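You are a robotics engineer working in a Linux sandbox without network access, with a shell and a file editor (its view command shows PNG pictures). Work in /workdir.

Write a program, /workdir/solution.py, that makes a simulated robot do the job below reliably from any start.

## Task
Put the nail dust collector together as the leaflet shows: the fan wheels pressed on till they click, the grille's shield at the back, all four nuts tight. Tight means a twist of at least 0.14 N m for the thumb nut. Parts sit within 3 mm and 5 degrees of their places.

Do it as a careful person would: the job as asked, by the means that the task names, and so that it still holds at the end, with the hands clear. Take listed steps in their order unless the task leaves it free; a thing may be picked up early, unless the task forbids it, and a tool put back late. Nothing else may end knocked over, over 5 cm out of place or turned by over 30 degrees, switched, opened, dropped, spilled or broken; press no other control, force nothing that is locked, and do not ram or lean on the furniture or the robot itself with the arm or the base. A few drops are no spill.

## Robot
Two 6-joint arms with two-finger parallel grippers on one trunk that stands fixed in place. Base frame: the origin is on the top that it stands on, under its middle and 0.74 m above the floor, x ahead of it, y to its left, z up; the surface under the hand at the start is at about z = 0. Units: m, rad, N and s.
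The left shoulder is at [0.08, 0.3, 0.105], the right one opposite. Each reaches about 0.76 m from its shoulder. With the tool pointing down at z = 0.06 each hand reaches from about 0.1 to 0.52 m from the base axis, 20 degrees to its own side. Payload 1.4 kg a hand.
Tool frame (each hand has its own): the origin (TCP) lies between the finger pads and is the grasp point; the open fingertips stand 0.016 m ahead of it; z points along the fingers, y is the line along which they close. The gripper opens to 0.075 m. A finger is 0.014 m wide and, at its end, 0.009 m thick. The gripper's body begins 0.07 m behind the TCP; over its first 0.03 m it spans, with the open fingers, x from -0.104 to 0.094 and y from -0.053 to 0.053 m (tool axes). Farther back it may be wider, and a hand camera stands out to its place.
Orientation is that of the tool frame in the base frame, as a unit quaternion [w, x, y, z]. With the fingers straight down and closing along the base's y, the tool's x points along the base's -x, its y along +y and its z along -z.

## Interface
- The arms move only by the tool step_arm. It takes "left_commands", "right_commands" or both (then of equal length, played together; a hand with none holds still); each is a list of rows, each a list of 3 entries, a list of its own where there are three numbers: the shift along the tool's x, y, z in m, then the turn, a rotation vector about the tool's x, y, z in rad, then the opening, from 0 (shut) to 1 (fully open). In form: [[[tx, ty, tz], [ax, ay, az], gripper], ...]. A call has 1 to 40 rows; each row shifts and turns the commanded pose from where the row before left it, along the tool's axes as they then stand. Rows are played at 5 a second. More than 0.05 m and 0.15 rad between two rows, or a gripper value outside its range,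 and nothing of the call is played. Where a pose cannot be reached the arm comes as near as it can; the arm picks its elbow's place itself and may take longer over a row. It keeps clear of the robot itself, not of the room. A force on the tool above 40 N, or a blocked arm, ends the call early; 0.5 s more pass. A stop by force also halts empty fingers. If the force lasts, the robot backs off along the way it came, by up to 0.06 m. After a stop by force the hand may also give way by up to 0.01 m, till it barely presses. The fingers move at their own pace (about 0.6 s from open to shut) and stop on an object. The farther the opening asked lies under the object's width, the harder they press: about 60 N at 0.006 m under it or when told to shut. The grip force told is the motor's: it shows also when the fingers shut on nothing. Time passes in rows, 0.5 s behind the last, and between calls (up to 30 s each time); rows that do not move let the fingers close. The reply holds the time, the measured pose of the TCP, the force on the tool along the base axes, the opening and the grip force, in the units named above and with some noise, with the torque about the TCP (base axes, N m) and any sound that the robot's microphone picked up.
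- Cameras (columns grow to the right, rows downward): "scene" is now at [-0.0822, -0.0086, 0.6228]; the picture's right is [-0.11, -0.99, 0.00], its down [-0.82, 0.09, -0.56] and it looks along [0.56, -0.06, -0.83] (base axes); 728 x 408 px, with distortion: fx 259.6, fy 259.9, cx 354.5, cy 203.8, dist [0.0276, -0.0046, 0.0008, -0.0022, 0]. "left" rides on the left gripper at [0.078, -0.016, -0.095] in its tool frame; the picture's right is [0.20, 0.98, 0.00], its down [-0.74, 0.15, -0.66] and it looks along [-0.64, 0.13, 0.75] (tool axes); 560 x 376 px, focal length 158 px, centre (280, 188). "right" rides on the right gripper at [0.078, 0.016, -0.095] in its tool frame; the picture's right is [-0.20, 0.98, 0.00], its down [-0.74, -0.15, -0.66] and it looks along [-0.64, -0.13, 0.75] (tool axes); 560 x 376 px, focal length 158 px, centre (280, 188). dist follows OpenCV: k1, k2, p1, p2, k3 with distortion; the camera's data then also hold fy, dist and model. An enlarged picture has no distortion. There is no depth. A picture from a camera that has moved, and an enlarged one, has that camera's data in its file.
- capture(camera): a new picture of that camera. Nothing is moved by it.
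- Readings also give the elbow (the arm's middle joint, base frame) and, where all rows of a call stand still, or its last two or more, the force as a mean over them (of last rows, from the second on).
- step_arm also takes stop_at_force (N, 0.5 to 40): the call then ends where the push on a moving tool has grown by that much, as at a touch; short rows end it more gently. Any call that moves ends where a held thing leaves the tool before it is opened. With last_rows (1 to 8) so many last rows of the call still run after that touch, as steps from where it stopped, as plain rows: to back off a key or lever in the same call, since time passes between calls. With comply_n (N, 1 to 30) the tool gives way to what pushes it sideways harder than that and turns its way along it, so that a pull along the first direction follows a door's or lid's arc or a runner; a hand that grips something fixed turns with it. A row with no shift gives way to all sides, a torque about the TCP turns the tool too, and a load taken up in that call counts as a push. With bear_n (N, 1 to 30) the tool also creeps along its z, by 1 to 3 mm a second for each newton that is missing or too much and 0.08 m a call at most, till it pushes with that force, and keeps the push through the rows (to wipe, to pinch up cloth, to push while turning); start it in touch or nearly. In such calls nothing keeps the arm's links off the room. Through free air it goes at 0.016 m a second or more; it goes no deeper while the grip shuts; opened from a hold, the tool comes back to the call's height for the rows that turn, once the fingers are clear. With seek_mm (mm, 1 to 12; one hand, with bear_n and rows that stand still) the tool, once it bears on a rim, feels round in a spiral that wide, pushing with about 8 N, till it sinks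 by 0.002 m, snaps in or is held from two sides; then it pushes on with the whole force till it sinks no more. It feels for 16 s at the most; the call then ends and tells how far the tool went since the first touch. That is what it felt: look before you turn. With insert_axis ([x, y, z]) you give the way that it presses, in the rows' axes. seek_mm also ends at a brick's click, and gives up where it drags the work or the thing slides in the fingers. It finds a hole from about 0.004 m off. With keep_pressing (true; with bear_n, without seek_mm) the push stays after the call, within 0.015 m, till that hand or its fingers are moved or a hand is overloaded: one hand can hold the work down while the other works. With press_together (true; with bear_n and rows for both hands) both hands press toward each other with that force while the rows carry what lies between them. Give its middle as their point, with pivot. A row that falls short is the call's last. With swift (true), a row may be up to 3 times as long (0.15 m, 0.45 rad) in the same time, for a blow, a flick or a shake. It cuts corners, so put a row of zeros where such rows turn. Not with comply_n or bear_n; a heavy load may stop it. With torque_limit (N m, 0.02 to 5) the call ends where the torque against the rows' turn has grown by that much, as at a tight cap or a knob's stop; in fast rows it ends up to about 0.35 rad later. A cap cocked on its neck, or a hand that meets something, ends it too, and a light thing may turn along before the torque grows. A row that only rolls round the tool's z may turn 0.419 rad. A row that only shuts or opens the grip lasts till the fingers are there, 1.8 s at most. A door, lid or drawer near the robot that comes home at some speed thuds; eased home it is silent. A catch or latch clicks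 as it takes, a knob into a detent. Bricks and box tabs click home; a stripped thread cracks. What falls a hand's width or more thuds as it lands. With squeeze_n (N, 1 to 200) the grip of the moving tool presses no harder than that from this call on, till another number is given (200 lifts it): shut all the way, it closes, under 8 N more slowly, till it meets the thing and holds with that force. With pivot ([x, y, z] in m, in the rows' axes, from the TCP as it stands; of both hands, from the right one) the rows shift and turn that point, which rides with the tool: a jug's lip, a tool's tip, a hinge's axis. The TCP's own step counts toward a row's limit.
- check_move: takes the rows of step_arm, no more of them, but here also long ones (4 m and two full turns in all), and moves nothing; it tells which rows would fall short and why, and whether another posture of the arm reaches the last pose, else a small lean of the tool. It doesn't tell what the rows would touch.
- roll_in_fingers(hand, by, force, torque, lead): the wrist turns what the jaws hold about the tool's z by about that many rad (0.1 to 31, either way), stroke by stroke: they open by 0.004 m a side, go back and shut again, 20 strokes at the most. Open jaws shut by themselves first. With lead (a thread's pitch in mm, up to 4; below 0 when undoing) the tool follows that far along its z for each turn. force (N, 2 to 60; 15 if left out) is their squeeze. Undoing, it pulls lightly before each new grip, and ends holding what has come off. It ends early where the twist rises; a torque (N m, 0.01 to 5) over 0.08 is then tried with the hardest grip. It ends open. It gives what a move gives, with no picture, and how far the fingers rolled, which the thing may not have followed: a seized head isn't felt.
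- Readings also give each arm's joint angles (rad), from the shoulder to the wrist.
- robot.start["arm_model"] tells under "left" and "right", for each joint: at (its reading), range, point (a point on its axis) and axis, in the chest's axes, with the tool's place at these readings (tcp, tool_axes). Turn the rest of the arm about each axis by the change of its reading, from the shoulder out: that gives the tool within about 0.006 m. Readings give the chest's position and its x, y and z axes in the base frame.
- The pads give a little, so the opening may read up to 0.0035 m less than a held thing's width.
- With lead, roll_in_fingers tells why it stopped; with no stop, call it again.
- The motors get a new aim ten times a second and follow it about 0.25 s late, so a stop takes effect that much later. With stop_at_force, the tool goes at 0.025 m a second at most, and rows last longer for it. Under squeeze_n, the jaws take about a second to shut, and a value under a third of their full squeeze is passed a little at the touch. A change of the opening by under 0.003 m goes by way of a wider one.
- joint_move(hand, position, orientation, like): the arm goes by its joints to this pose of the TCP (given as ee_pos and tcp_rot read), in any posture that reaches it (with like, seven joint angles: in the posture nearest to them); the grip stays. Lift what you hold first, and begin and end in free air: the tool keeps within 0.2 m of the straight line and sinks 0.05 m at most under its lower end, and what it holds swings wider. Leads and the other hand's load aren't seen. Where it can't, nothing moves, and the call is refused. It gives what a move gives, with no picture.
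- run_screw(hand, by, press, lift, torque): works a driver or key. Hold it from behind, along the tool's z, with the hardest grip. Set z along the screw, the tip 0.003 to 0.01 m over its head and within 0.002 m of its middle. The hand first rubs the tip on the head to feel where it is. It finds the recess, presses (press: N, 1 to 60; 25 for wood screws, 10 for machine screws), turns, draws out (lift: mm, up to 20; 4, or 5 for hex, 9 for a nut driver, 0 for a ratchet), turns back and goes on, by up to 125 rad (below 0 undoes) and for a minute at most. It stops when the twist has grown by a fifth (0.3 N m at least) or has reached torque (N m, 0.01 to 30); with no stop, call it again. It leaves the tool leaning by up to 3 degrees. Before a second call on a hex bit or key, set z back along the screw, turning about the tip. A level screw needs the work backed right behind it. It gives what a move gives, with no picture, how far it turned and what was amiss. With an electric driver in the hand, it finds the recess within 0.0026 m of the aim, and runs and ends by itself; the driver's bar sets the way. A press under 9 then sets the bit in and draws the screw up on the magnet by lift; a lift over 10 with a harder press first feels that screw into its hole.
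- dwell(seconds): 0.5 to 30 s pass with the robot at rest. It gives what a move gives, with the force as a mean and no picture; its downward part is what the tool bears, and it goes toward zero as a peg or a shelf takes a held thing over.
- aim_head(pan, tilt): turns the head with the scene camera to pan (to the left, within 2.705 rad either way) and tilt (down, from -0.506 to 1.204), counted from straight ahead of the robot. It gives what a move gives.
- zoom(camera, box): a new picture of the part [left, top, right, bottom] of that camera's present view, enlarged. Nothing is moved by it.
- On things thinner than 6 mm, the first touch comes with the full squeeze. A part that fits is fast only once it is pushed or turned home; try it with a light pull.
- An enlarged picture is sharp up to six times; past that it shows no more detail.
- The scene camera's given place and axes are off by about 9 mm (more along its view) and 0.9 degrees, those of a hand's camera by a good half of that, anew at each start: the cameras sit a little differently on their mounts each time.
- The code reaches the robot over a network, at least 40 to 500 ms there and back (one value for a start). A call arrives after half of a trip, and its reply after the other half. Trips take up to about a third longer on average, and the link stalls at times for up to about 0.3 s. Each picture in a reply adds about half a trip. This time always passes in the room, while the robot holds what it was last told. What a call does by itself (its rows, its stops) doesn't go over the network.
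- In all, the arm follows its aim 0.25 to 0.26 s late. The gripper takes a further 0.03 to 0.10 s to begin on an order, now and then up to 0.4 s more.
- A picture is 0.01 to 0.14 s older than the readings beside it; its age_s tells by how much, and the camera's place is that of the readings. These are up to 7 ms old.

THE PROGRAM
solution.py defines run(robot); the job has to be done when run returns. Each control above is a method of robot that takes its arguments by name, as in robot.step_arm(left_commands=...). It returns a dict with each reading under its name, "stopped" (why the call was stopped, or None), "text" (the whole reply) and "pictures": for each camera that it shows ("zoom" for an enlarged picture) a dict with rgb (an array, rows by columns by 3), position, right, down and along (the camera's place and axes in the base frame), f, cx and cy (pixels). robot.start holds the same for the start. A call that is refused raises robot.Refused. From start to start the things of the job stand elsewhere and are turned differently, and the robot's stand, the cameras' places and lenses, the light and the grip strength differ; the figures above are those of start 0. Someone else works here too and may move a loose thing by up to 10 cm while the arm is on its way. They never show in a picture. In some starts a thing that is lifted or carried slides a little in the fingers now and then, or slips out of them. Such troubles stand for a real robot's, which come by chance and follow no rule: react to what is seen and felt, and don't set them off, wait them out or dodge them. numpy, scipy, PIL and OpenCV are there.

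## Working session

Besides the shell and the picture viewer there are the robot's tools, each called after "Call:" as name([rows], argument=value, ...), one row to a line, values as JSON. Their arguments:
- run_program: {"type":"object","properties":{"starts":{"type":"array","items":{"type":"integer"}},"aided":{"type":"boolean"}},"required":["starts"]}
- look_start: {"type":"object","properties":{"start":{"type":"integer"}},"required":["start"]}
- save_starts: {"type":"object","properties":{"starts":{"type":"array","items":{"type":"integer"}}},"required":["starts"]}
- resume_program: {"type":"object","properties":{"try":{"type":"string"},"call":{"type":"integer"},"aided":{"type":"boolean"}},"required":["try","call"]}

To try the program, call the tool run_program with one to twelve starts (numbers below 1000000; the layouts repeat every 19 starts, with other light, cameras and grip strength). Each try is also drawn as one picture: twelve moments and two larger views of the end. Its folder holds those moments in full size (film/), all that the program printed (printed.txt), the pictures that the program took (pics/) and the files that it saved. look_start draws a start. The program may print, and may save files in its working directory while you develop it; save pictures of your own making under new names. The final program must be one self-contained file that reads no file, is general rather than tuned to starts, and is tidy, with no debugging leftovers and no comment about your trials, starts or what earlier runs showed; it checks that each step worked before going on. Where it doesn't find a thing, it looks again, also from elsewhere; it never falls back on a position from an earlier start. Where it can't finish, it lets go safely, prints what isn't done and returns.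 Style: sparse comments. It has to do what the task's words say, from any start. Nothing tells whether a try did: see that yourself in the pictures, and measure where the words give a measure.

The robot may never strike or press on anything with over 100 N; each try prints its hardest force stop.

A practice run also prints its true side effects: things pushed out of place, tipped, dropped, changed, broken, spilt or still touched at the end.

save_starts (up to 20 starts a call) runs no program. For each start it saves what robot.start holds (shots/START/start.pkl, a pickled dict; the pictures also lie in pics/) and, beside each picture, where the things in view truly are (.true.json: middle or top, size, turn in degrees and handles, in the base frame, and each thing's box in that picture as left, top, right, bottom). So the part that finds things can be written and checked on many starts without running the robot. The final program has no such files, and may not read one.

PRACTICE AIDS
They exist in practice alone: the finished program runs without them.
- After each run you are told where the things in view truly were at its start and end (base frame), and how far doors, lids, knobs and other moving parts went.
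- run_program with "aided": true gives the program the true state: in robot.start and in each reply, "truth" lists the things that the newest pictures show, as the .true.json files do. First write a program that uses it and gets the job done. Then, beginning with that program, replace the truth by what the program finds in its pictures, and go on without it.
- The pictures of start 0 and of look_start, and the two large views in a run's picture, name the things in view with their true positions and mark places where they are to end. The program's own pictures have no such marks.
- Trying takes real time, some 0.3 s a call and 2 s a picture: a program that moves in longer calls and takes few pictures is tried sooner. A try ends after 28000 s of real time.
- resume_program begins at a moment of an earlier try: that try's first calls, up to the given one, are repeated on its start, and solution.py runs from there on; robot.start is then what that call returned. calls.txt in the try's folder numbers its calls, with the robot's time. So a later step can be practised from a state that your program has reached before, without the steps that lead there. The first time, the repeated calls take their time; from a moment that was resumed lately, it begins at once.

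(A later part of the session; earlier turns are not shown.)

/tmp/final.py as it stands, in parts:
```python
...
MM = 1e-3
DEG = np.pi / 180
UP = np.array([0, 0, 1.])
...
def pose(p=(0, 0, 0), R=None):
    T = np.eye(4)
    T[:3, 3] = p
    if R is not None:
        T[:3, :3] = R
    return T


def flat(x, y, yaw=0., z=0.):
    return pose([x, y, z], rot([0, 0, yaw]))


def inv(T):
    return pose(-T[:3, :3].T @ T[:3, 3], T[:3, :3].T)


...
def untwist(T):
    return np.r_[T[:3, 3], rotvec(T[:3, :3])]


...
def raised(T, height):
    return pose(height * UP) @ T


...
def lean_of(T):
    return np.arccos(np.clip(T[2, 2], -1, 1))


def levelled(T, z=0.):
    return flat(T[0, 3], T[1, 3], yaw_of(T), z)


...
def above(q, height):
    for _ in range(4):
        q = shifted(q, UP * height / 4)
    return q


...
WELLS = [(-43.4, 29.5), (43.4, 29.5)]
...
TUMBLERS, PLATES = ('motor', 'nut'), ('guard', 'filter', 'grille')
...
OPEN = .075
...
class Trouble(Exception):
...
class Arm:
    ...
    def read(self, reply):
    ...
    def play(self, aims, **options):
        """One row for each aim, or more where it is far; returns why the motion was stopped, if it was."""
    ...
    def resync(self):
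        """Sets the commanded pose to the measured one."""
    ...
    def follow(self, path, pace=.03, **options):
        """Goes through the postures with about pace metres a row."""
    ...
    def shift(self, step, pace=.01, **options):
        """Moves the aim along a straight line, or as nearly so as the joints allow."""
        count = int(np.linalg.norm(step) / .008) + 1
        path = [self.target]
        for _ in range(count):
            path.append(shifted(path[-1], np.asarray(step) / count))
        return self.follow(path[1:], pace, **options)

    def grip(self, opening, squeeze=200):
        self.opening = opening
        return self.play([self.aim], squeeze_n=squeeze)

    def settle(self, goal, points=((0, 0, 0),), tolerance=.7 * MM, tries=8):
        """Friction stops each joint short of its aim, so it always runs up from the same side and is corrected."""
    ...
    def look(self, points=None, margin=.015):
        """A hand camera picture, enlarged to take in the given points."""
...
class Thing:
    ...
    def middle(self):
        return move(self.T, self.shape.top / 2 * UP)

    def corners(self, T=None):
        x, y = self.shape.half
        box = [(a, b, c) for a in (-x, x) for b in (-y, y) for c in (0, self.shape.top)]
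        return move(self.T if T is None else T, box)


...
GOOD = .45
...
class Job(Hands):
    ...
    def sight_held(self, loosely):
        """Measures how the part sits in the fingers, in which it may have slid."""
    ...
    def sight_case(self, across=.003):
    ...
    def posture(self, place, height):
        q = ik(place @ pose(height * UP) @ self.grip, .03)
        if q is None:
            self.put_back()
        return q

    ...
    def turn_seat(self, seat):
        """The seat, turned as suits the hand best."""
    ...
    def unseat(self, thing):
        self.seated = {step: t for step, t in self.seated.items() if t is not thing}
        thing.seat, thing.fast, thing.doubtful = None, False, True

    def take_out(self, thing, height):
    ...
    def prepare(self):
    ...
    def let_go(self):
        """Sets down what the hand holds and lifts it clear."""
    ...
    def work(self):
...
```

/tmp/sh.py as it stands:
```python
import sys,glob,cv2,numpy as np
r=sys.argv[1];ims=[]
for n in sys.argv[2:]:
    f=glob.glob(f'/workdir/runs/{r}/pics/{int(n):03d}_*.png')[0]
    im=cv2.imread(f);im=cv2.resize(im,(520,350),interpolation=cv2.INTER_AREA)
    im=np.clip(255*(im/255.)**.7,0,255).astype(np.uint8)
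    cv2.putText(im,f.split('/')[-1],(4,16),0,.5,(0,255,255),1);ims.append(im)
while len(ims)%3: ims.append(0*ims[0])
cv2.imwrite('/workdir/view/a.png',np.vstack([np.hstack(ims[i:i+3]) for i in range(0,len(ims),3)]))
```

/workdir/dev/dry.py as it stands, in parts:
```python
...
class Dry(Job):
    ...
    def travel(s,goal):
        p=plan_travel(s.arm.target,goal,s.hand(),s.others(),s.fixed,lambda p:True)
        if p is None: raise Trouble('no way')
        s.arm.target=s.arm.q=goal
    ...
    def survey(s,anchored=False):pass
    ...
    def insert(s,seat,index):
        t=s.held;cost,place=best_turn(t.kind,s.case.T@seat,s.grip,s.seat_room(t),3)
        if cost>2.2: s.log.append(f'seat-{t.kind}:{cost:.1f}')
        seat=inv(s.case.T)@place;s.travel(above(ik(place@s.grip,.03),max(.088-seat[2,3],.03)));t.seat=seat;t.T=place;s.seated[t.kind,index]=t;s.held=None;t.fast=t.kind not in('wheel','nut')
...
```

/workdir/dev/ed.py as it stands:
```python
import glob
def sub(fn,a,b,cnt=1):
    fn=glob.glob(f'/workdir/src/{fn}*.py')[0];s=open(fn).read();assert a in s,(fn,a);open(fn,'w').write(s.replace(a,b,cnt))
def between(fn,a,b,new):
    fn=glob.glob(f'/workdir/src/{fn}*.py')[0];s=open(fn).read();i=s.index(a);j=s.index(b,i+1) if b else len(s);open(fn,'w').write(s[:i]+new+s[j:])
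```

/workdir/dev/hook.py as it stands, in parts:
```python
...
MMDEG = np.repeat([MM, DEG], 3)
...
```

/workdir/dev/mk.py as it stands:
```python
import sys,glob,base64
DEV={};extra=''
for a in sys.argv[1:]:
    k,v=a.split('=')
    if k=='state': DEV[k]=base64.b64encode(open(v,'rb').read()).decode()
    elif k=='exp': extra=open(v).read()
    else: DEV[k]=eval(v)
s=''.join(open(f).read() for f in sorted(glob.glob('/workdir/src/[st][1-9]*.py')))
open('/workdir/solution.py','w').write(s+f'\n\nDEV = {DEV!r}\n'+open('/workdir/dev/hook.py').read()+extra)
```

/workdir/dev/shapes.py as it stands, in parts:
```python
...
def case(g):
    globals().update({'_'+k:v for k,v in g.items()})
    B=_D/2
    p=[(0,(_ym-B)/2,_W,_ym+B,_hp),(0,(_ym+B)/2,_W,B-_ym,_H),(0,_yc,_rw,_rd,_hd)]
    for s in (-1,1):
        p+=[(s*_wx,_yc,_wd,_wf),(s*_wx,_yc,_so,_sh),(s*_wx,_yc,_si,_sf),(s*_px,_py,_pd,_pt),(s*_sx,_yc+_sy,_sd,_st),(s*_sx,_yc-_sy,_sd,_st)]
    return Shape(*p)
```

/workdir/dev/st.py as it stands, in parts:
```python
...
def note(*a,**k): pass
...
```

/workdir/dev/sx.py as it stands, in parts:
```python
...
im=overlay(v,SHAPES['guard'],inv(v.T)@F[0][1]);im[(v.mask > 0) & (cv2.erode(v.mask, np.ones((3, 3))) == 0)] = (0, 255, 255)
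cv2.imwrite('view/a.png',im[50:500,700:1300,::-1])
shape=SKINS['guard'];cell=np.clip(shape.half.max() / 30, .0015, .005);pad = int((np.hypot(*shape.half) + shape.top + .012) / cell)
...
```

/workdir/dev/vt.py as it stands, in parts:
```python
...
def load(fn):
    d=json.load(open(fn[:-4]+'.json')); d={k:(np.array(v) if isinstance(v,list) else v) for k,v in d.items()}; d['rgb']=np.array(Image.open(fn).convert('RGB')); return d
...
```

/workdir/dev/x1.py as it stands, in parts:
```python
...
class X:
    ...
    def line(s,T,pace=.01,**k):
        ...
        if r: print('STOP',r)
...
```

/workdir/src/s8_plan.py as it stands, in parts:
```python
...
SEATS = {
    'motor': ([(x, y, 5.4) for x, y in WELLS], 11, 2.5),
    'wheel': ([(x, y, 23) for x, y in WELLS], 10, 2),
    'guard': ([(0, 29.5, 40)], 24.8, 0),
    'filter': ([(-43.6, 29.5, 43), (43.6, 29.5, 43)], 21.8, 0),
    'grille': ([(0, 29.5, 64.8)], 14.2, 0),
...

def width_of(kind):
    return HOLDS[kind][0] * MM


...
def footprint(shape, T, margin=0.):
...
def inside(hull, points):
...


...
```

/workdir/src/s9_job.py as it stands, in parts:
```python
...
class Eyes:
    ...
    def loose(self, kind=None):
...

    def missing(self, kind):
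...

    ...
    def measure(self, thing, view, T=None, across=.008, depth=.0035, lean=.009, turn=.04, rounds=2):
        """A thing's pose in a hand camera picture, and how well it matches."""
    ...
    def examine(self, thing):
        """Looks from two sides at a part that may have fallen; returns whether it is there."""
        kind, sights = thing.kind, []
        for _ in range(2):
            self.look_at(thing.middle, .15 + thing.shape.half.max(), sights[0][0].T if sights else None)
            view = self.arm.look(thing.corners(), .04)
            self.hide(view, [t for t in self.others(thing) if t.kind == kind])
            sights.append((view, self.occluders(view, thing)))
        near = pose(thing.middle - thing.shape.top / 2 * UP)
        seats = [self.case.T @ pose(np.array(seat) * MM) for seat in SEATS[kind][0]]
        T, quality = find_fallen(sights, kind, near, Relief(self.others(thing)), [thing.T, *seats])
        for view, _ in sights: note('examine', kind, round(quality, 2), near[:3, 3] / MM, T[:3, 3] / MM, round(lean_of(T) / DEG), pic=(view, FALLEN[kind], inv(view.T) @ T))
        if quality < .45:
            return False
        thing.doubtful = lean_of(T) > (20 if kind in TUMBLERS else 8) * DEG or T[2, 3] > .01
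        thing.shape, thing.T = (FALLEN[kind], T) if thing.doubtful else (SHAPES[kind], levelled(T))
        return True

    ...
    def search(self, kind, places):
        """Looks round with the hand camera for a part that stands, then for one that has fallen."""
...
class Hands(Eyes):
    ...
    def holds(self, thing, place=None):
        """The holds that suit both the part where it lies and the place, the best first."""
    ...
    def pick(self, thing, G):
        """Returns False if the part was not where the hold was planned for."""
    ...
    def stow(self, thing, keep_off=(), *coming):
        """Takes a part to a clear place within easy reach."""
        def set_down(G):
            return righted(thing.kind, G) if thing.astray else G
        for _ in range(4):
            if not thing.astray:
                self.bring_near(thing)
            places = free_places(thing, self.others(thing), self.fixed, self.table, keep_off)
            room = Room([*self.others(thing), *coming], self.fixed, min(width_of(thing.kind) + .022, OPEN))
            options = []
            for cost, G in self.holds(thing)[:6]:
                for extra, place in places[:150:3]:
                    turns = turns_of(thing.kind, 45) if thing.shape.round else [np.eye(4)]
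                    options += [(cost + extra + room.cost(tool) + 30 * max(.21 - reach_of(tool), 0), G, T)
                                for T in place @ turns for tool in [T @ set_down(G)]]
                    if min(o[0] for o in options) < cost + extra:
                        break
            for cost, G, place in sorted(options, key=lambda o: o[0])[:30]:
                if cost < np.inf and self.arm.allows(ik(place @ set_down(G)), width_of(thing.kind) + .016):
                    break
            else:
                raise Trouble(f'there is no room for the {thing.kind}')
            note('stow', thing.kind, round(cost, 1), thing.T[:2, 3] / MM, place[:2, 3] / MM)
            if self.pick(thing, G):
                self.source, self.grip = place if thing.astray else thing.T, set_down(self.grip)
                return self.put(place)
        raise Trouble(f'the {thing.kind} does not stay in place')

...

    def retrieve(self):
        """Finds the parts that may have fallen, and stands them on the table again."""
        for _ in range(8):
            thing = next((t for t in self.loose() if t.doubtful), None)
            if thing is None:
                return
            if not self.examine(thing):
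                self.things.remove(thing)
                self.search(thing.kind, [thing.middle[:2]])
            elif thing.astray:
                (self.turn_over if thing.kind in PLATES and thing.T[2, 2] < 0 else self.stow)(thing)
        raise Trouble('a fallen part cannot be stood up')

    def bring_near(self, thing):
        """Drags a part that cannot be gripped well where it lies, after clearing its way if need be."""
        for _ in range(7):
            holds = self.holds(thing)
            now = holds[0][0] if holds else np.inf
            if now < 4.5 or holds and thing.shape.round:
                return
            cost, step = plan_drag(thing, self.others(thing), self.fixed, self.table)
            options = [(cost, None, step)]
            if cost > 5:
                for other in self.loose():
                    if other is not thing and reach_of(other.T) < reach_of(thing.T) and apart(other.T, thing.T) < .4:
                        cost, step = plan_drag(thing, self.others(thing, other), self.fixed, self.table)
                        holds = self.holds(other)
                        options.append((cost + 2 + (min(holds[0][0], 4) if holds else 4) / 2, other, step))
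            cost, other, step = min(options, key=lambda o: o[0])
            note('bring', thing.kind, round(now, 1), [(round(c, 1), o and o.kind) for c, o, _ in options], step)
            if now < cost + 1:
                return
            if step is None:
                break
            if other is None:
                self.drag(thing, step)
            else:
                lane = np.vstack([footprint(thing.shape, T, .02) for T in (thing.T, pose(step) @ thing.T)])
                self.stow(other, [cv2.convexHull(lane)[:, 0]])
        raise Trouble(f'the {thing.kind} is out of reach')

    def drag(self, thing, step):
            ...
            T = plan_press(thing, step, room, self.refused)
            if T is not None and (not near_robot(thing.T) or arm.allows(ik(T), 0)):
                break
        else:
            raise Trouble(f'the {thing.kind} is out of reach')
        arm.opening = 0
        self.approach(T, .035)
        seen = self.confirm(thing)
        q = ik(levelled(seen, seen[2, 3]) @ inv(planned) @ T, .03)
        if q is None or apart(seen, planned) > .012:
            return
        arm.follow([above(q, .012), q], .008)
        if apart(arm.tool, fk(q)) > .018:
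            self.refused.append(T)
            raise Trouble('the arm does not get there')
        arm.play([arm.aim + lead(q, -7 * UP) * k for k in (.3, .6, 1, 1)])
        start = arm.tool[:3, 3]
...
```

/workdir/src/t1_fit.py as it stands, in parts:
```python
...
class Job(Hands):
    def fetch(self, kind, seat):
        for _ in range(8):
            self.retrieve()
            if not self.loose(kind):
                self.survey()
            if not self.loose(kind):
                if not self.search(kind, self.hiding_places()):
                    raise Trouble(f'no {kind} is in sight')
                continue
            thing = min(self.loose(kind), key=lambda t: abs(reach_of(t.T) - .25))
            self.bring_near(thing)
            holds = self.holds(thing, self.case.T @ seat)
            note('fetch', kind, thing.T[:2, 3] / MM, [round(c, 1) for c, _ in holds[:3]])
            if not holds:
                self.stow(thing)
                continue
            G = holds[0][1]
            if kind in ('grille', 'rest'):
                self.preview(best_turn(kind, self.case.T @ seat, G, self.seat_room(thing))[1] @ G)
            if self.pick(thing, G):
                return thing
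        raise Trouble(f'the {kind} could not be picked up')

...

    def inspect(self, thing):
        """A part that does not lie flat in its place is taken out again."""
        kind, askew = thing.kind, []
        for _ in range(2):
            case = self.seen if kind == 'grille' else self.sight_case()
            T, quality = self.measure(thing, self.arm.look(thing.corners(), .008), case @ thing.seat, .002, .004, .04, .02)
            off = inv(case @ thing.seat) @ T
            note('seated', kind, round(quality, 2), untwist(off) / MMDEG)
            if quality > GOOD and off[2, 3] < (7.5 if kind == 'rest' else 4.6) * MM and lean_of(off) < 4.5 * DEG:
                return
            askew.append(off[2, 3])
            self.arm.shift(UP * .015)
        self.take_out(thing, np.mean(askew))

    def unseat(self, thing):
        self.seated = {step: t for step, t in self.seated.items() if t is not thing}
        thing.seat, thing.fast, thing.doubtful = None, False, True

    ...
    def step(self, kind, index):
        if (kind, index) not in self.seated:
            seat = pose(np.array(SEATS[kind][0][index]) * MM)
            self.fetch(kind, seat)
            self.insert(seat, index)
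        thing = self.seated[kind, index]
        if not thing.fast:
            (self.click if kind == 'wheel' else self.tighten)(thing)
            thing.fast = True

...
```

```bash
cd /workdir && cat > /tmp/p.py <<'E'
import sys;sys.path.insert(0,'/workdir/dev')
from ed import *
sub('s9',"""        thing.doubtful = lean_of(T) > (20 if kind in TUMBLERS else 8) * DEG or T[2, 3] > .01
""","""        within = not self.case.doubtful and inside(footprint(self.case.shape, self.case.T), [T[:2, 3]])
        thing.doubtful = lean_of(T) > (20 if kind in TUMBLERS else 8) * DEG or T[2, 3] > .01 or within
""")
s=open('/workdir/src/s9_job.py').read()
i=s.index('    def retrieve(self):');j=s.index('    def bring_near(')
print(s[i:j])
open('/workdir/src/s9_job.py','w').write(s[:i]+s[j:])
sub('s9',"levelled(seen, seen[2, 3]) @ inv(planned) @ T","levelled(seen, seen[2, 3]) @ inv(levelled(planned, planned[2, 3])) @ T")
sub('t1',"""    def fetch(self, kind, seat):
        for _ in range(8):
            self.retrieve()
""",'''    def retrieve(self):
        """Finds the parts that may have fallen, and stands them on the table again."""
        for _ in range(8):
            thing = next((t for t in self.loose() if t.doubtful), None)
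            if thing is None:
                return
            if not self.examine(thing):
                self.things.remove(thing)
                self.search(thing.kind, [thing.middle[:2]])
            elif thing.astray and not (thing.kind == 'motor' and self.nudge(thing)):
                (self.turn_over if thing.kind in PLATES and thing.T[2, 2] < 0 else self.stow)(thing)
        raise Trouble('a fallen part cannot be stood up')

    def nudge(self, motor):
        """A motor upright in a free well stays if it sits in the cup, and is pushed there if it cannot be gripped."""
        for index in range(len(WELLS)):
            seat = seat_of('motor', index)
            step = (self.case.T @ seat - motor.T)[:3, 3] * [1, 1, 0]
            if ('motor', index) in self.seated or np.linalg.norm(step) > .03 or lean_of(motor.T) > 40 * DEG:
                continue
            if np.linalg.norm(step) < .007 and self.sits(motor, seat)[0]:
                motor.T, motor.seat, motor.fast, motor.doubtful = self.case.T @ seat, seat, True, False
                self.seated['motor', index] = motor
                return True
            if not self.holds(motor):
                self.drag(motor, step)
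                return True

    def fetch(self, kind, index):
        """Picks up a part for a seat; returns False if one turns out to be in it already."""
        seat = seat_of(kind, index)
        if self.troubles > 1 and self.missing(kind) > 0:
            self.search(kind, [(self.case.T @ seat)[:2, 3]])
        for _ in range(8):
            self.retrieve()
            if (kind, index) in self.seated:
                return False
''')
sub('t1',"""            if self.pick(thing, G):
                return thing
""","""            if self.pick(thing, G):
                return True
""")
sub('t1',"""        if (kind, index) not in self.seated:
            seat = pose(np.array(SEATS[kind][0][index]) * MM)
            self.fetch(kind, seat)
            self.insert(seat, index)
""","""        if (kind, index) not in self.seated and self.fetch(kind, index):
            self.insert(seat_of(kind, index), index)
""")
between('t1','    def inspect(self, thing):','    def unseat(','''    def sits(self, thing, seat):
        """Whether a part lies flat in a seat, and how high over it."""
        kind = thing.kind
        place = (self.seen if kind == 'grille' else self.sight_case()) @ seat
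        T, quality = self.measure(thing, self.arm.look(thing.corners(), .008), place, .002, .004, .04, .02)
        off = inv(place) @ T
        note('seated', kind, round(quality, 2), untwist(off) / MMDEG)
        return quality > GOOD and off[2, 3] < (7.5 if kind == 'rest' else 4.6) * MM and lean_of(off) < 4.5 * DEG, off[2, 3]

    def inspect(self, thing):
        """A part that does not lie flat in its place is taken out again."""
        askew = []
        for _ in range(2):
            home, height = self.sits(thing, thing.seat)
            if home:
                return
            askew.append(height)
            self.arm.shift(UP * .015)
        self.take_out(thing, np.mean(askew))

''')
sub('s8',"""def width_of(kind):""","""def seat_of(kind, index):
    return pose(np.array(SEATS[kind][0][index]) * MM)


def width_of(kind):""")
E
python3 /tmp/p.py && diff -r src bak/src_050 | grep -c '^[<>]' 
cat > /tmp/exp.py <<'E'

def experiment(job):
    r = job.robot
    r.start = dict(r.start, pictures=dict(right=r.capture(camera='right')['pictures']['right'], scene=r.capture(camera='scene')['pictures']['scene']))
    job.arm.resync(); job.arm.grip(OPEN); job.arm.shift(UP * .1)
    job.prepare()
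    for t in job.loose('motor'): note('loose motor', t.T[:3, 3] / MM)
    if DEV.get('known'):
        m = Thing('motor', raised(job.case.T @ seat_of('motor', 0), .005)); m.doubtful = True; job.things.append(m)
        job.troubles = 1
    else:
        job.troubles = 2
    job.work()
E
python3 dev/mk.py exp=/tmp/exp.py until=2 limit=1000 known=1
```

```text
    def retrieve(self):
        """Finds the parts that may have fallen, and stands them on the table again."""
        for _ in range(8):
            thing = next((t for t in self.loose() if t.doubtful), None)
            if thing is None:
                return
            if not self.examine(thing):
                self.things.remove(thing)
                self.search(thing.kind, [thing.middle[:2]])
            elif thing.astray:
                (self.turn_over if thing.kind in PLATES and thing.T[2, 2] < 0 else self.stow)(thing)
        raise Trouble('a fallen part cannot be stood up')


86
```

Call:
resume_program(try="051_start130", call=177, aided=true)

```text
start 130: the program ran to its end; ended at 422 s after 100 calls; force stops 0; side effects: none; picture: runs/053_start130/film.png
truly, at the start (base frame, m): dust collector case middle [0.538, -0.288, 0.041], turned -138.0 degrees; fan motor middle [0.464, -0.183, 0.014], turned -55.0 degrees; pleated filter middle [0.636, -0.51, 0.011], turned -27.0 degrees; fan motor middle [0.257, -0.109, 0.014], turned -3.0 degrees; pleated filter middle [0.741, -0.655, 0.011], turned -137.0 degrees; fan guard middle [0.516, -0.742, 0.011], turned -83.0 degrees; top grille middle [0.397, -0.466, 0.014], turned 122.0 degrees; wrist rest middle [0.746, -0.404, 0.018], turned 140.0 degrees; fan wheel middle [0.187, -0.298, 0.008], turned 151.0 degrees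; fan wheel middle [0.116, -0.185, 0.008], turned -117.0 degrees; thumb nut middle [0.335, -0.12, 0.008], turned 156.0 degrees; thumb nut middle [0.398, -0.119, 0.008], turned 0.0 degrees; thumb nut middle [0.444, -0.058, 0.008], turned -28.0 degrees; thumb nut middle [0.153, -0.112, 0.008], turned -179.0 degrees; bamboo tray middle [0.323, 0.356, 0.015], turned 45.0 degrees; dust collector leaflet middle [0.224, -0.56, 0.133], turned 135.0 degrees
truly, at the end (base frame, m): dust collector case middle [0.252, -0.028, 0.041], turned 145.0 degrees; fan motor middle [0.199, -0.028, 0.021], turned 74.0 degrees; fan motor middle [0.27, -0.077, 0.021], turned -96.0 degrees; pleated filter middle [0.741, -0.655, 0.011], turned -137.0 degrees; fan guard middle [0.516, -0.742, 0.011], turned -83.0 degrees; top grille middle [0.397, -0.466, 0.014], turned 122.0 degrees; wrist rest middle [0.746, -0.404, 0.018], turned 140.0 degrees; fan wheel middle [0.187, -0.298, 0.008], turned 151.0 degrees; fan wheel middle [0.116, -0.185, 0.008], turned -117.0 degrees; thumb nut middle [0.329, -0.264, 0.008], turned 111.0 degrees; thumb nut middle [0.398, -0.119, 0.008], turned 0.0 degrees; thumb nut middle [0.444, -0.058, 0.008], turned -28.0 degrees; thumb nut middle [0.153, -0.112, 0.008], turned -179.0 degrees; bamboo tray middle [0.323, 0.356, 0.015], turned 45.0 degrees
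```

```bash
cd /workdir; d=$(ls -d runs/*_start130* | tail -1); echo $d; grep -v -E "sight|calibrate|survey|held|settled|hover" $d/log.txt | cut -c1-190 | head -60
```

```text
runs/053_start130
49 337s measure case 0.73 [-2.7 10.9  0.1  0.1  0.   0.2] #6
49 337s loose motor [ 459.8 -176.3    0. ] 
62 354s measure case 0.73 [ 0. -0. -0. -0. -0.  0.] #7
70 376s examine motor 0.65 [270.7 -72.1  10.4] [267.8 -70.9   6.1] 2 #8
70 376s examine motor 0.65 [270.7 -72.1  10.4] [267.8 -70.9   6.1] 2 #9
71 376s measure case 0.75 [ 1.2 -0.7 -0.1  0.1 -0.5  0.2] #10
72 376s measure motor 0.8 [ 1.4  1.  -0.   0.4 -0.1 -0.2] #11
72 376s seated motor 0.8 [ 1.4  1.  -0.   0.4 -0.1 -0.2] 
72 376s CHECKPOINT 1 
72 376s fetch motor [ 460.2 -176.4] [np.float64(3.5), np.float64(3.5), np.float64(3.5)] 
76 389s measure motor 0.62 [ 2.2 -1.9 -8.  -0.7  1.1 -0.6] #12
79 394s at grasp motor 0.4 [-1.1 -0.  -0.3 -0.1 -0.3 -0.4] [ 0.3 -0.5 -0.4  0.4  0.4  0.3] 
80 395s grip 30.0 56.0 [-0.5 -0.   0.8 -0.  -0.1 -0. ] 
82 397s turn 0.7 
88 405s measure case 0.62 [ 0.5 -0.7  0.8 -0.2 -0.5 -0.1] #15
93 412s measure case 0.54 [ 0.3 -0.8  0.7 -0.6 -0.2 -0. ] #17
94 416s dipped [-0.6  2.3  3.6  1.  -0.8 -0.2] [-1.7, -1.4, -0.2]  
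95 417s lowered [ 0.6  2.1  3.2  0.9 -0.7 -0. ] [0.7, 0.5, 4.4]  
99 422s measure case 0.66 [ 0.8  1.7  1.   0.  -0.4  0.3] #18
100 422s measure motor 0.86 [-1.3  0.1 -0.4 -0.1  0.8  0.1] #19
100 422s seated motor 0.86 [-1.3  0.1 -0.4 -0.1  0.8  0.1] 
100 422s CHECKPOINT 2 
100 422s real 203 cpu 46 
```

```bash
cd /workdir && python3 - <<'E'
import cv2,numpy as np,glob
ims=[]
for n in (149,231,254):
    im=cv2.imread(f'runs/051_start130/pics/{n}_scene.png');h,w=im.shape[:2]
    im=cv2.resize(im[170:340,190:400],None,fx=2.4,fy=2.4,interpolation=cv2.INTER_CUBIC)
    im=np.clip(255*(im/255.)**.7,0,255).astype(np.uint8)
    for x in range(0,im.shape[1],60): cv2.line(im,(x,0),(x,im.shape[0]),(0,255,0),1)
    for y in range(0,im.shape[0],60): cv2.line(im,(0,y),(im.shape[1],y),(0,255,0),1)
    cv2.putText(im,str(n),(4,16),0,.6,(0,255,255),2);ims.append(im)
cv2.imwrite('view/a.png',np.hstack(ims))
E
```

```text
(no output)
```

View /workdir/view/a.png

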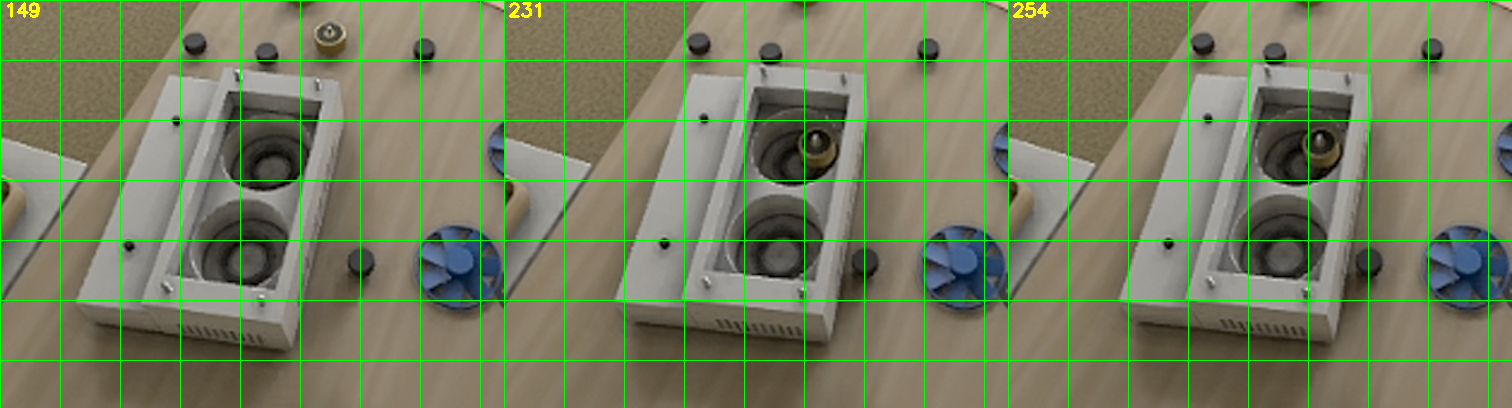

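```bash
cd /workdir && python3 - <<'E'
import json,glob,numpy as np
for n in (172,173,180,186,187,195,196,202,203,205,206):
    j=json.load(open(glob.glob(f'runs/051_start130/pics/{n}_*.json')[0]))
    print(n,np.round(j['position'],4),np.round(j['along'],3),j.get('age_s'))
E
sed -n 160,198p runs/051_start130/calls.txt | tr '\n' ';'; ls runs/053_start130 runs/053_start130/pics | head -20; head -3 runs/053_start130/calls.txt; python3 - <<'E'
import pickle,numpy as np
log,_=pickle.load(open('/workdir/runs/053_start130/log.pkl','rb'))
for n,name,k,r in log[:4]: print(n,name,r.get('clock'),r.get('right_ee_pos'),r.get('right_finger_gap'))
E
python3 /tmp/sh.py 051_start130 173 181 187 196 202 205
```

```text
172 [0.1917 0.0025 0.1835] [ 0.61  -0.597 -0.521] 0.049
173 [0.1916 0.0025 0.1835] [ 0.61  -0.596 -0.522] 0.053
180 [ 0.1912 -0.0002  0.1207] [ 0.626 -0.575 -0.527] 0.038
186 [ 0.1915 -0.001   0.1214] [ 0.623 -0.569 -0.537] 0.048
187 [ 0.1914 -0.0012  0.1211] [ 0.622 -0.57  -0.537] 0.042
195 [ 1.914e-01 -1.000e-04  1.224e-01] [ 0.624 -0.568 -0.537] 0.053
196 [ 1.914e-01 -1.000e-04  1.224e-01] [ 0.624 -0.568 -0.537] 0.049
202 [ 0.1939 -0.0002  0.1771] [ 0.604 -0.592 -0.534] 0.047
203 [ 1.939e-01 -1.000e-04  1.772e-01] [ 0.604 -0.592 -0.534] 0.039
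205 [0.1938 0.     0.1918] [ 0.604 -0.591 -0.534] 0.04
206 [1.942e-01 1.000e-04 1.920e-01] [ 0.604 -0.591 -0.534] 0.045
160 245.6 s step_arm;161 247.4 s step_arm;162 249.3 s step_arm;163 251.1 s step_arm;164 252.9 s step_arm;165 254.8 s step_arm;166 254.9 s zoom;167 255.5 s capture;168 258.1 s step_arm;169 259.1 s step_arm;170 260.2 s step_arm;171 261.5 s step_arm;172 263.9 s step_arm;173 264.1 s capture;174 265.8 s zoom;175 267.5 s step_arm;176 267.6 s capture;177 267.9 s zoom;178 269.5 s step_arm;179 269.7 s check_move;180 270.7 s step_arm;181 271.8 s step_arm;182 273.0 s step_arm;183 274.8 s step_arm;184 276.7 s step_arm;185 278.5 s step_arm;186 279.4 s joint_move;187 281.2 s step_arm;188 283.1 s step_arm;189 284.9 s step_arm;190 286.7 s step_arm;191 288.6 s step_arm;192 289.8 s step_arm;193 290.9 s step_arm;194 292.5 s step_arm;195 293.3 s joint_move;196 293.7 s check_move;197 299.9 s step_arm;198 301.0 s step_arm;runs/053_start130:
calls.txt
film
film.png
log.pkl
log.txt
o001.jpg
o002.jpg
o003.jpg
o004.jpg
o005.jpg
o006.jpg
o007.jpg
o008.jpg
o009.jpg
o010.jpg
o011.jpg
o012.jpg
o013.jpg
o014.jpg
1 5.7 s step_arm
2 6.9 s aim_head
3 7.1 s capture
1 capture None None None
2 capture None None None
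3 joint_move 268.0 [0.2665, -0.0699, 0.1224] 0.0381
4 step_arm 269.0 [0.2665, -0.0699, 0.1223] 0.0752
```

View /workdir/view/a.png

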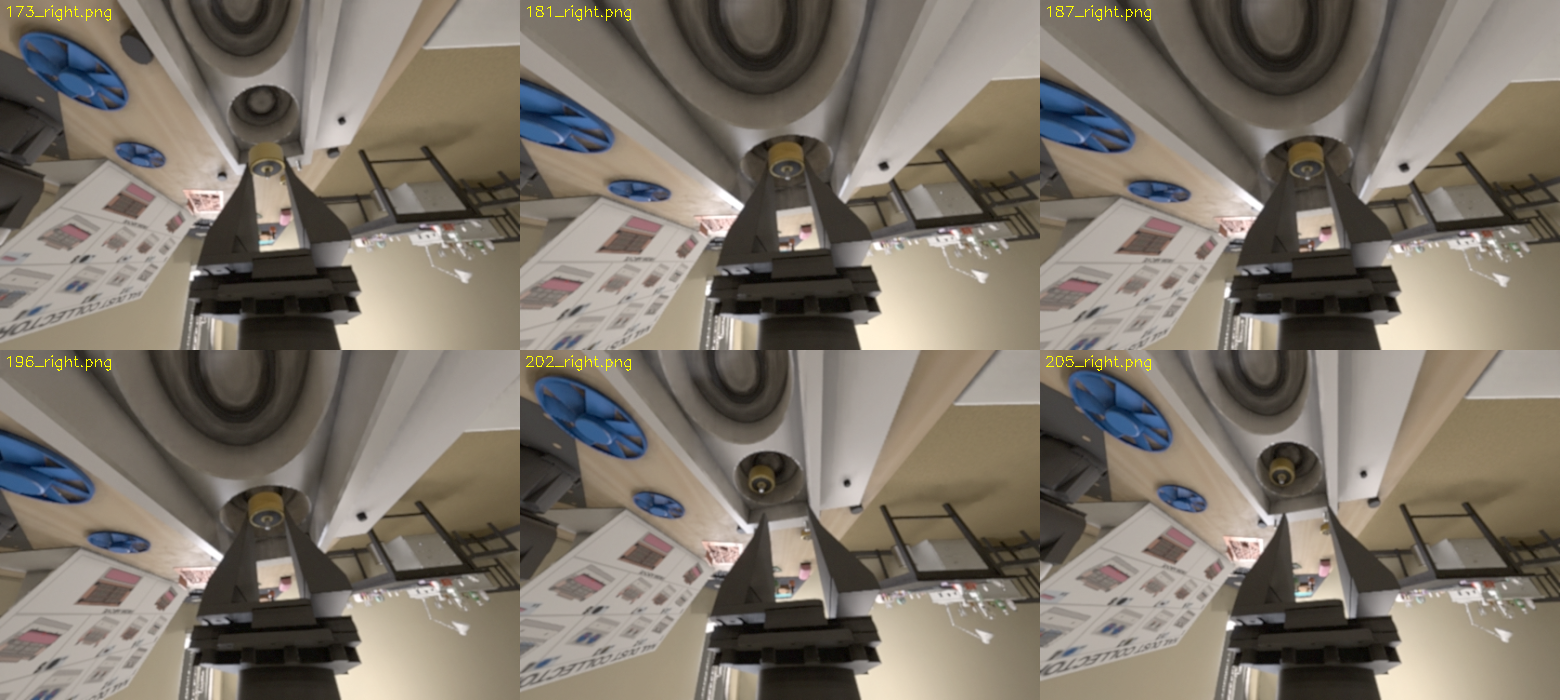

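```bash
cd /workdir && cat > /tmp/exp.py <<'E'

def experiment(job):
    arm = job.arm
    for index, off in ((0, (-14, 13)), (1, (-19, 4))):
        seat = seat_of('motor', index)
        job.troubles = 0
        job.fetch('motor', index)
        thing = job.held
        arm.shift(UP * .03); job.sight_held(True)
        turned = job.turn_seat(seat)
        q = above(job.posture(job.case.T @ turned, 0), .083); job.travel(q); arm.settle(q, tolerance=2 * MM)
        place = job.sight_case() @ flat(off[0] * MM, off[1] * MM) @ turned
        arm.follow([job.posture(place, h) for h in (.07, .055, .04, .03, .025)], .01)
        arm.play([arm.reading]); arm.grip(.038); job.held = None
        arm.shift(UP * .07)
        thing.T = raised(job.case.T @ seat, .005); thing.doubtful = True
        job.troubles = 1
        if index == 1:
            job.things.remove(thing); job.troubles = 2
        note('DROPPED', index)
        for _ in range(3):
            try:
                job.let_go(); job.survey(); job.step('motor', index); break
            except Trouble as t:
                note('TROUBLE', t); job.troubles += 1
        note('RESULT', list(job.seated))
E
python3 dev/mk.py exp=/tmp/exp.py state=runs/052_start130/state130.z limit=900
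```

```text
(no output)
```

Call:
resume_program(try="052_start130", call=130, aided=true)

```text
start 130: the program ran to its end; ended at 766 s after 321 calls; force stops 0; side effects: none; picture: runs/054_start130/film.png
truly, at the start (base frame, m): dust collector case middle [0.538, -0.288, 0.041], turned -138.0 degrees; fan motor middle [0.464, -0.183, 0.014], turned -55.0 degrees; pleated filter middle [0.636, -0.51, 0.011], turned -27.0 degrees; fan motor middle [0.257, -0.109, 0.014], turned -3.0 degrees; pleated filter middle [0.741, -0.655, 0.011], turned -137.0 degrees; fan guard middle [0.516, -0.742, 0.011], turned -83.0 degrees; top grille middle [0.397, -0.466, 0.014], turned 122.0 degrees; wrist rest middle [0.746, -0.404, 0.018], turned 140.0 degrees; fan wheel middle [0.187, -0.298, 0.008], turned 151.0 degrees; fan wheel middle [0.116, -0.185, 0.008], turned -117.0 degrees; thumb nut middle [0.335, -0.12, 0.008], turned 156.0 degrees; thumb nut middle [0.398, -0.119, 0.008], turned 0.0 degrees; thumb nut middle [0.444, -0.058, 0.008], turned -28.0 degrees; thumb nut middle [0.153, -0.112, 0.008], turned -179.0 degrees; bamboo tray middle [0.323, 0.356, 0.015], turned 45.0 degrees; dust collector leaflet middle [0.224, -0.56, 0.133], turned 135.0 degrees
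truly, at the end (base frame, m): dust collector case middle [0.253, -0.03, 0.041], turned 145.0 degrees; fan motor middle [0.216, -0.046, 0.027], turned 76.0 degrees; pleated filter middle [0.636, -0.51, 0.011], turned -27.0 degrees; fan motor middle [0.272, -0.079, 0.021], turned -91.0 degrees; pleated filter middle [0.741, -0.655, 0.011], turned -137.0 degrees; fan guard middle [0.516, -0.742, 0.011], turned -83.0 degrees; top grille middle [0.397, -0.466, 0.014], turned 122.0 degrees; wrist rest middle [0.746, -0.404, 0.018], turned 140.0 degrees; fan wheel middle [0.187, -0.298, 0.008], turned 151.0 degrees; fan wheel middle [0.116, -0.185, 0.008], turned -117.0 degrees; thumb nut middle [0.332, -0.284, 0.008], turned 111.0 degrees; thumb nut middle [0.398, -0.119, 0.008], turned 0.0 degrees; thumb nut middle [0.444, -0.058, 0.008], turned -28.0 degrees; thumb nut middle [0.153, -0.112, 0.008], turned -179.0 degrees; bamboo tray middle [0.323, 0.356, 0.015], turned 45.0 degrees
```

```bash
cd /workdir; d=$(ls -d runs/*_start130* | tail -1); echo $d; grep -v -E "sight|calibrate|survey|held|settled|hover" $d/log.txt | cut -c1-170 | head -90
```

```text
runs/054_start130
130 0s fetch motor [ 359.6 -225.5] [np.float64(1.7), np.float64(1.8), np.float64(1.8)] 
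134 220s measure motor 0.69 [ 3.   1.  -4.9 -0.1  0.4  0.1] #1
137 225s at grasp motor 0.6 [ 1.8 -0.7  2.2 -0.1  0.3  0. ] [ 0.1 -0.6 -0.5  0.4  0.2  0.2] 
138 226s grip 29.9 56.4 [ 1.5 -0.   2.2 -0.   0.3 -0. ] 
140 228s turn 1.7 
145 235s measure case 0.68 [ 0.6 -1.   2.5 -0.2 -0.3 -0.1] #3
149 241s DROPPED 0 
162 251s measure case 0.69 [-0.1  2.  -0.6  0.  -0.1 -0.1] #4
170 275s examine motor 0.74 [273.9 -79.9  10.4] [275.8 -96.2  11.6] 2 #5
170 275s examine motor 0.74 [273.9 -79.9  10.4] [275.8 -96.2  11.6] 2 #6
174 309s measure motor 0.78 [ 1.7 -0.8 -0.2 -0.3 -0.3 -0.2] #7
176 313s pressed [-3.6  1.  -2.9] 
177 315s dragged [-3.1 14.5 -0. ] [-2.4 27.1 -0. ] 
180 317s measure motor 0.61 [  2.8 -25.5   2.1  -4.9  -2.5  -0. ] #8
188 327s examine motor 0.76 [278.  -94.3  13.1] [276.8 -93.6  11. ] 0 #9
188 327s examine motor 0.76 [278.  -94.3  13.1] [276.8 -93.6  11. ] 0 #10
192 356s measure motor 0.73 [ 2.5 -0.8  1.5 -0.1 -0.6 -0.3] #11
194 359s pressed [-3.2  0.8 -3.8] 
195 360s dragged [-4.  11.9 -0. ] [-5.3 23.4 -0. ] 
198 363s measure motor 0.58 [  5.3 -22.    1.2  -2.3  -2.1   0.4] #12
206 374s examine motor 0.7 [278.5 -92.4  13.7] [276.3 -92.1  11.9] 0 #13
206 374s examine motor 0.7 [278.5 -92.4  13.7] [276.3 -92.1  11.9] 0 #14
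210 408s measure motor 0.67 [ 2.4 -0.9  0.4 -0.5  1.4  1.3] #15
212 412s pressed [-3.3  0.3 -3.5] 
213 413s dragged [-3.5 10.4 -0. ] [-4.6 21.3 -0. ] 
216 415s measure motor 0.64 [  0.8 -10.4  -3.5  -2.8  -0.7   1. ] #16
224 426s examine motor 0.73 [275.2 -81.2   8.9] [271.9 -79.4   7.2] 3 #17
224 426s examine motor 0.73 [275.2 -81.2   8.9] [271.9 -79.4   7.2] 3 #18
225 426s measure case 0.75 [ 0.5 -2.1  1.5 -0.3 -0.2  0.3] #19
226 426s measure motor 0.88 [ 0.6  0.5 -0.5  0.3 -0.3 -0. ] #20
226 426s seated motor 0.88 [ 0.6  0.5 -0.5  0.3 -0.3 -0. ] 
226 426s RESULT [('motor', 0)] 
226 426s fetch motor [ 460.1 -185.7] [np.float64(1.7), np.float64(1.8), np.float64(1.8)] 
230 442s measure motor 0.67 [ 5.4  1.5 -5.3 -0.   0.1  0.2] #21
235 450s at grasp motor 0.2 [ 1.3 -0.1  1.8 -0.  -0.  -0.2] [ 0.3 -0.7 -0.9  0.5  0.4  0.4] 
236 451s grip 30.6 57.4 [ 1.8 -0.   2.2 -0.   0.1 -0. ] 
238 452s turn 1.7 
243 461s measure case 0.67 [-1.1 -0.4  2.6 -0.1 -0.6 -0.2] #23
247 468s DROPPED 1 
260 479s measure case 0.69 [ 0.5  2.5 -0.6  0.  -0.1 -0.1] #24
264 498s search motor [201.7 -31.8] [] [] #25
274 505s measure case 0.69 [ 0.  -0.  -0.6  0.  -0.1 -0. ] #26
278 524s search motor [ 174.6 -335.5] [] [] #27
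282 529s search motor [404.2 -33.6] [] [] #28
286 535s search motor [  54.2 -100.1] [] [] #29
293 542s search motor [190.4  35.5] [] [] #30
297 547s search motor [ 323.3 -156.2] [] [] #31
301 552s search motor [ 336.3 -416.8] [] [] #32
305 556s search motor [ 560. -300.] [] [] #33
309 559s search motor [ 633.2 -477.3] [] [] #34
313 563s search motor [ 555.2 -638.8] [] [] #35
317 570s search motor [254.2 -32.6] [] [] #36
330 581s measure case 0.69 [ 0.   0.  -0.6  0.  -0.1  0. ] #37
334 596s search motor [201.7 -31.8] [] [] #38
344 604s measure case 0.68 [-0.   0.  -0.6  0.  -0.1 -0. ] #39
348 622s search motor [ 174.6 -335.5] [] [] #40
352 629s search motor [404.2 -33.6] [] [] #41
356 635s search motor [  54.2 -100.1] [] [] #42
360 640s search motor [190.4  35.5] [] [] #43
364 644s search motor [ 323.3 -156.2] [] [] #44
368 648s search motor [ 336.3 -416.8] [] [] #45
372 654s search motor [ 560. -300.] [] [] #46
376 662s search motor [ 633.2 -477.3] [] [] #47
380 666s search motor [ 555.2 -638.8] [] [] #48
384 673s search motor [254.2 -32.6] [] [] #49
397 684s measure case 0.69 [-0.  -0.  -0.6  0.  -0.1 -0. ] #50
401 700s search motor [201.7 -31.8] [] [] #51
411 707s measure case 0.69 [ 0.   0.  -0.6  0.  -0.1 -0. ] #52
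415 724s search motor [ 174.6 -335.5] [] [] #53
419 729s search motor [404.2 -33.6] [] [] #54
423 734s search motor [  54.2 -100.1] [] [] #55
427 738s search motor [190.4  35.5] [] [] #56
431 742s search motor [ 323.3 -156.2] [] [] #57
435 746s search motor [ 336.3 -416.8] [] [] #58
439 750s search motor [ 560. -300.] [] [] #59
443 755s search motor [ 633.2 -477.3] [] [] #60
447 758s search motor [ 555.2 -638.8] [] [] #61
451 766s search motor [254.2 -32.6] [] [] #62
451 766s RESULT [('motor', 0)] 
451 766s real 721 cpu 189 
```

```bash
cd /workdir && cat > /tmp/p.py <<'E'
import sys;sys.path.insert(0,'/workdir/dev')
from ed import *
sub('t1',"""        if self.troubles > 1 and self.missing(kind) > 0:
            self.search(kind, [(self.case.T @ seat)[:2, 3]])
""","""        if kind == 'motor' and self.troubles and self.missing(kind) > 0:
            # Down in a well, a motor shows only from close by.
            self.things.append(Thing(kind, self.case.T @ seat))
            self.things[-1].doubtful = True
""")
E
grep -q "Down in a well" src/t1_fit.py || python3 /tmp/p.py; python3 dev/final.py && python3 -c "import solution" && cp -r src bak/src_055 && cp solution.py bak/solution_final_055.py && diff bak/solution_final_051.py solution.py | grep '^>' ; md5sum solution.py; for d in runs/051_start1*; do echo $d $(stat -c %y $d/calls.txt | cut -c12-19); done
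```

```text
never used: []
long lines: 0 of 2492
> def seat_of(kind, index):
>     return pose(np.array(SEATS[kind][0][index]) * MM)
> 
> 
>         within = not self.case.doubtful and inside(footprint(self.case.shape, self.case.T), [T[:2, 3]])
>         thing.doubtful = lean_of(T) > (20 if kind in TUMBLERS else 8) * DEG or T[2, 3] > .01 or within
>         q = ik(levelled(seen, seen[2, 3]) @ inv(levelled(planned, planned[2, 3])) @ T, .03)
>     def retrieve(self):
>         """Finds the parts that may have fallen, and stands them on the table again."""
>         for _ in range(8):
>             thing = next((t for t in self.loose() if t.doubtful), None)
>             if thing is None:
>                 return
>             if not self.examine(thing):
>                 self.things.remove(thing)
>                 self.search(thing.kind, [thing.middle[:2]])
>             elif thing.astray and not (thing.kind == 'motor' and self.nudge(thing)):
>                 (self.turn_over if thing.kind in PLATES and thing.T[2, 2] < 0 else self.stow)(thing)
>         raise Trouble('a fallen part cannot be stood up')
> 
>     def nudge(self, motor):
>         """A motor upright in a free well stays if it sits in the cup, and is pushed there if it cannot be gripped."""
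>         for index in range(len(WELLS)):
>             seat = seat_of('motor', index)
>             step = (self.case.T @ seat - motor.T)[:3, 3] * [1, 1, 0]
>             if ('motor', index) in self.seated or np.linalg.norm(step) > .03 or lean_of(motor.T) > 40 * DEG:
>                 continue
>             if np.linalg.norm(step) < .007 and self.sits(motor, seat)[0]:
>                 motor.T, motor.seat, motor.fast, motor.doubtful = self.case.T @ seat, seat, True, False
>                 self.seated['motor', index] = motor
>                 return True
>             if not self.holds(motor):
>                 self.drag(motor, step)
>                 return True
> 
>     def fetch(self, kind, index):
>         """Picks up a part for a seat; returns False if one turns out to be in it already."""
>         seat = seat_of(kind, index)
>         if kind == 'motor' and self.troubles and self.missing(kind) > 0:
>             # Down in a well, a motor shows only from close by.
>             self.things.append(Thing(kind, self.case.T @ seat))
>             self.things[-1].doubtful = True
>             if (kind, index) in self.seated:
>                 return False
>                 return True
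>     def sits(self, thing, seat):
>         """Whether a part lies flat in a seat, and how high over it."""
>         kind = thing.kind
>         place = (self.seen if kind == 'grille' else self.sight_case()) @ seat
>         T, quality = self.measure(thing, self.arm.look(thing.corners(), .008), place, .002, .004, .04, .02)
>         off = inv(place) @ T
>         return quality > GOOD and off[2, 3] < (7.5 if kind == 'rest' else 4.6) * MM and lean_of(off) < 4.5 * DEG, off[2, 3]
> 
>         askew = []
>             home, height = self.sits(thing, thing.seat)
>             if home:
>             askew.append(height)
>         if (kind, index) not in self.seated and self.fetch(kind, index):
>             self.insert(seat_of(kind, index), index)
4813181004ea1e36730ccd1260bb7039  solution.py
runs/051_start128 00:00:00
runs/051_start129 00:00:00
runs/051_start130 00:00:00
runs/051_start131 00:00:00
runs/051_start132 00:00:00
runs/051_start133 00:00:00
runs/051_start134 00:00:00
runs/051_start135 00:00:00
runs/051_start136 00:00:00
runs/051_start137 00:00:00
runs/051_start138 00:00:00
runs/051_start139 00:00:00
```

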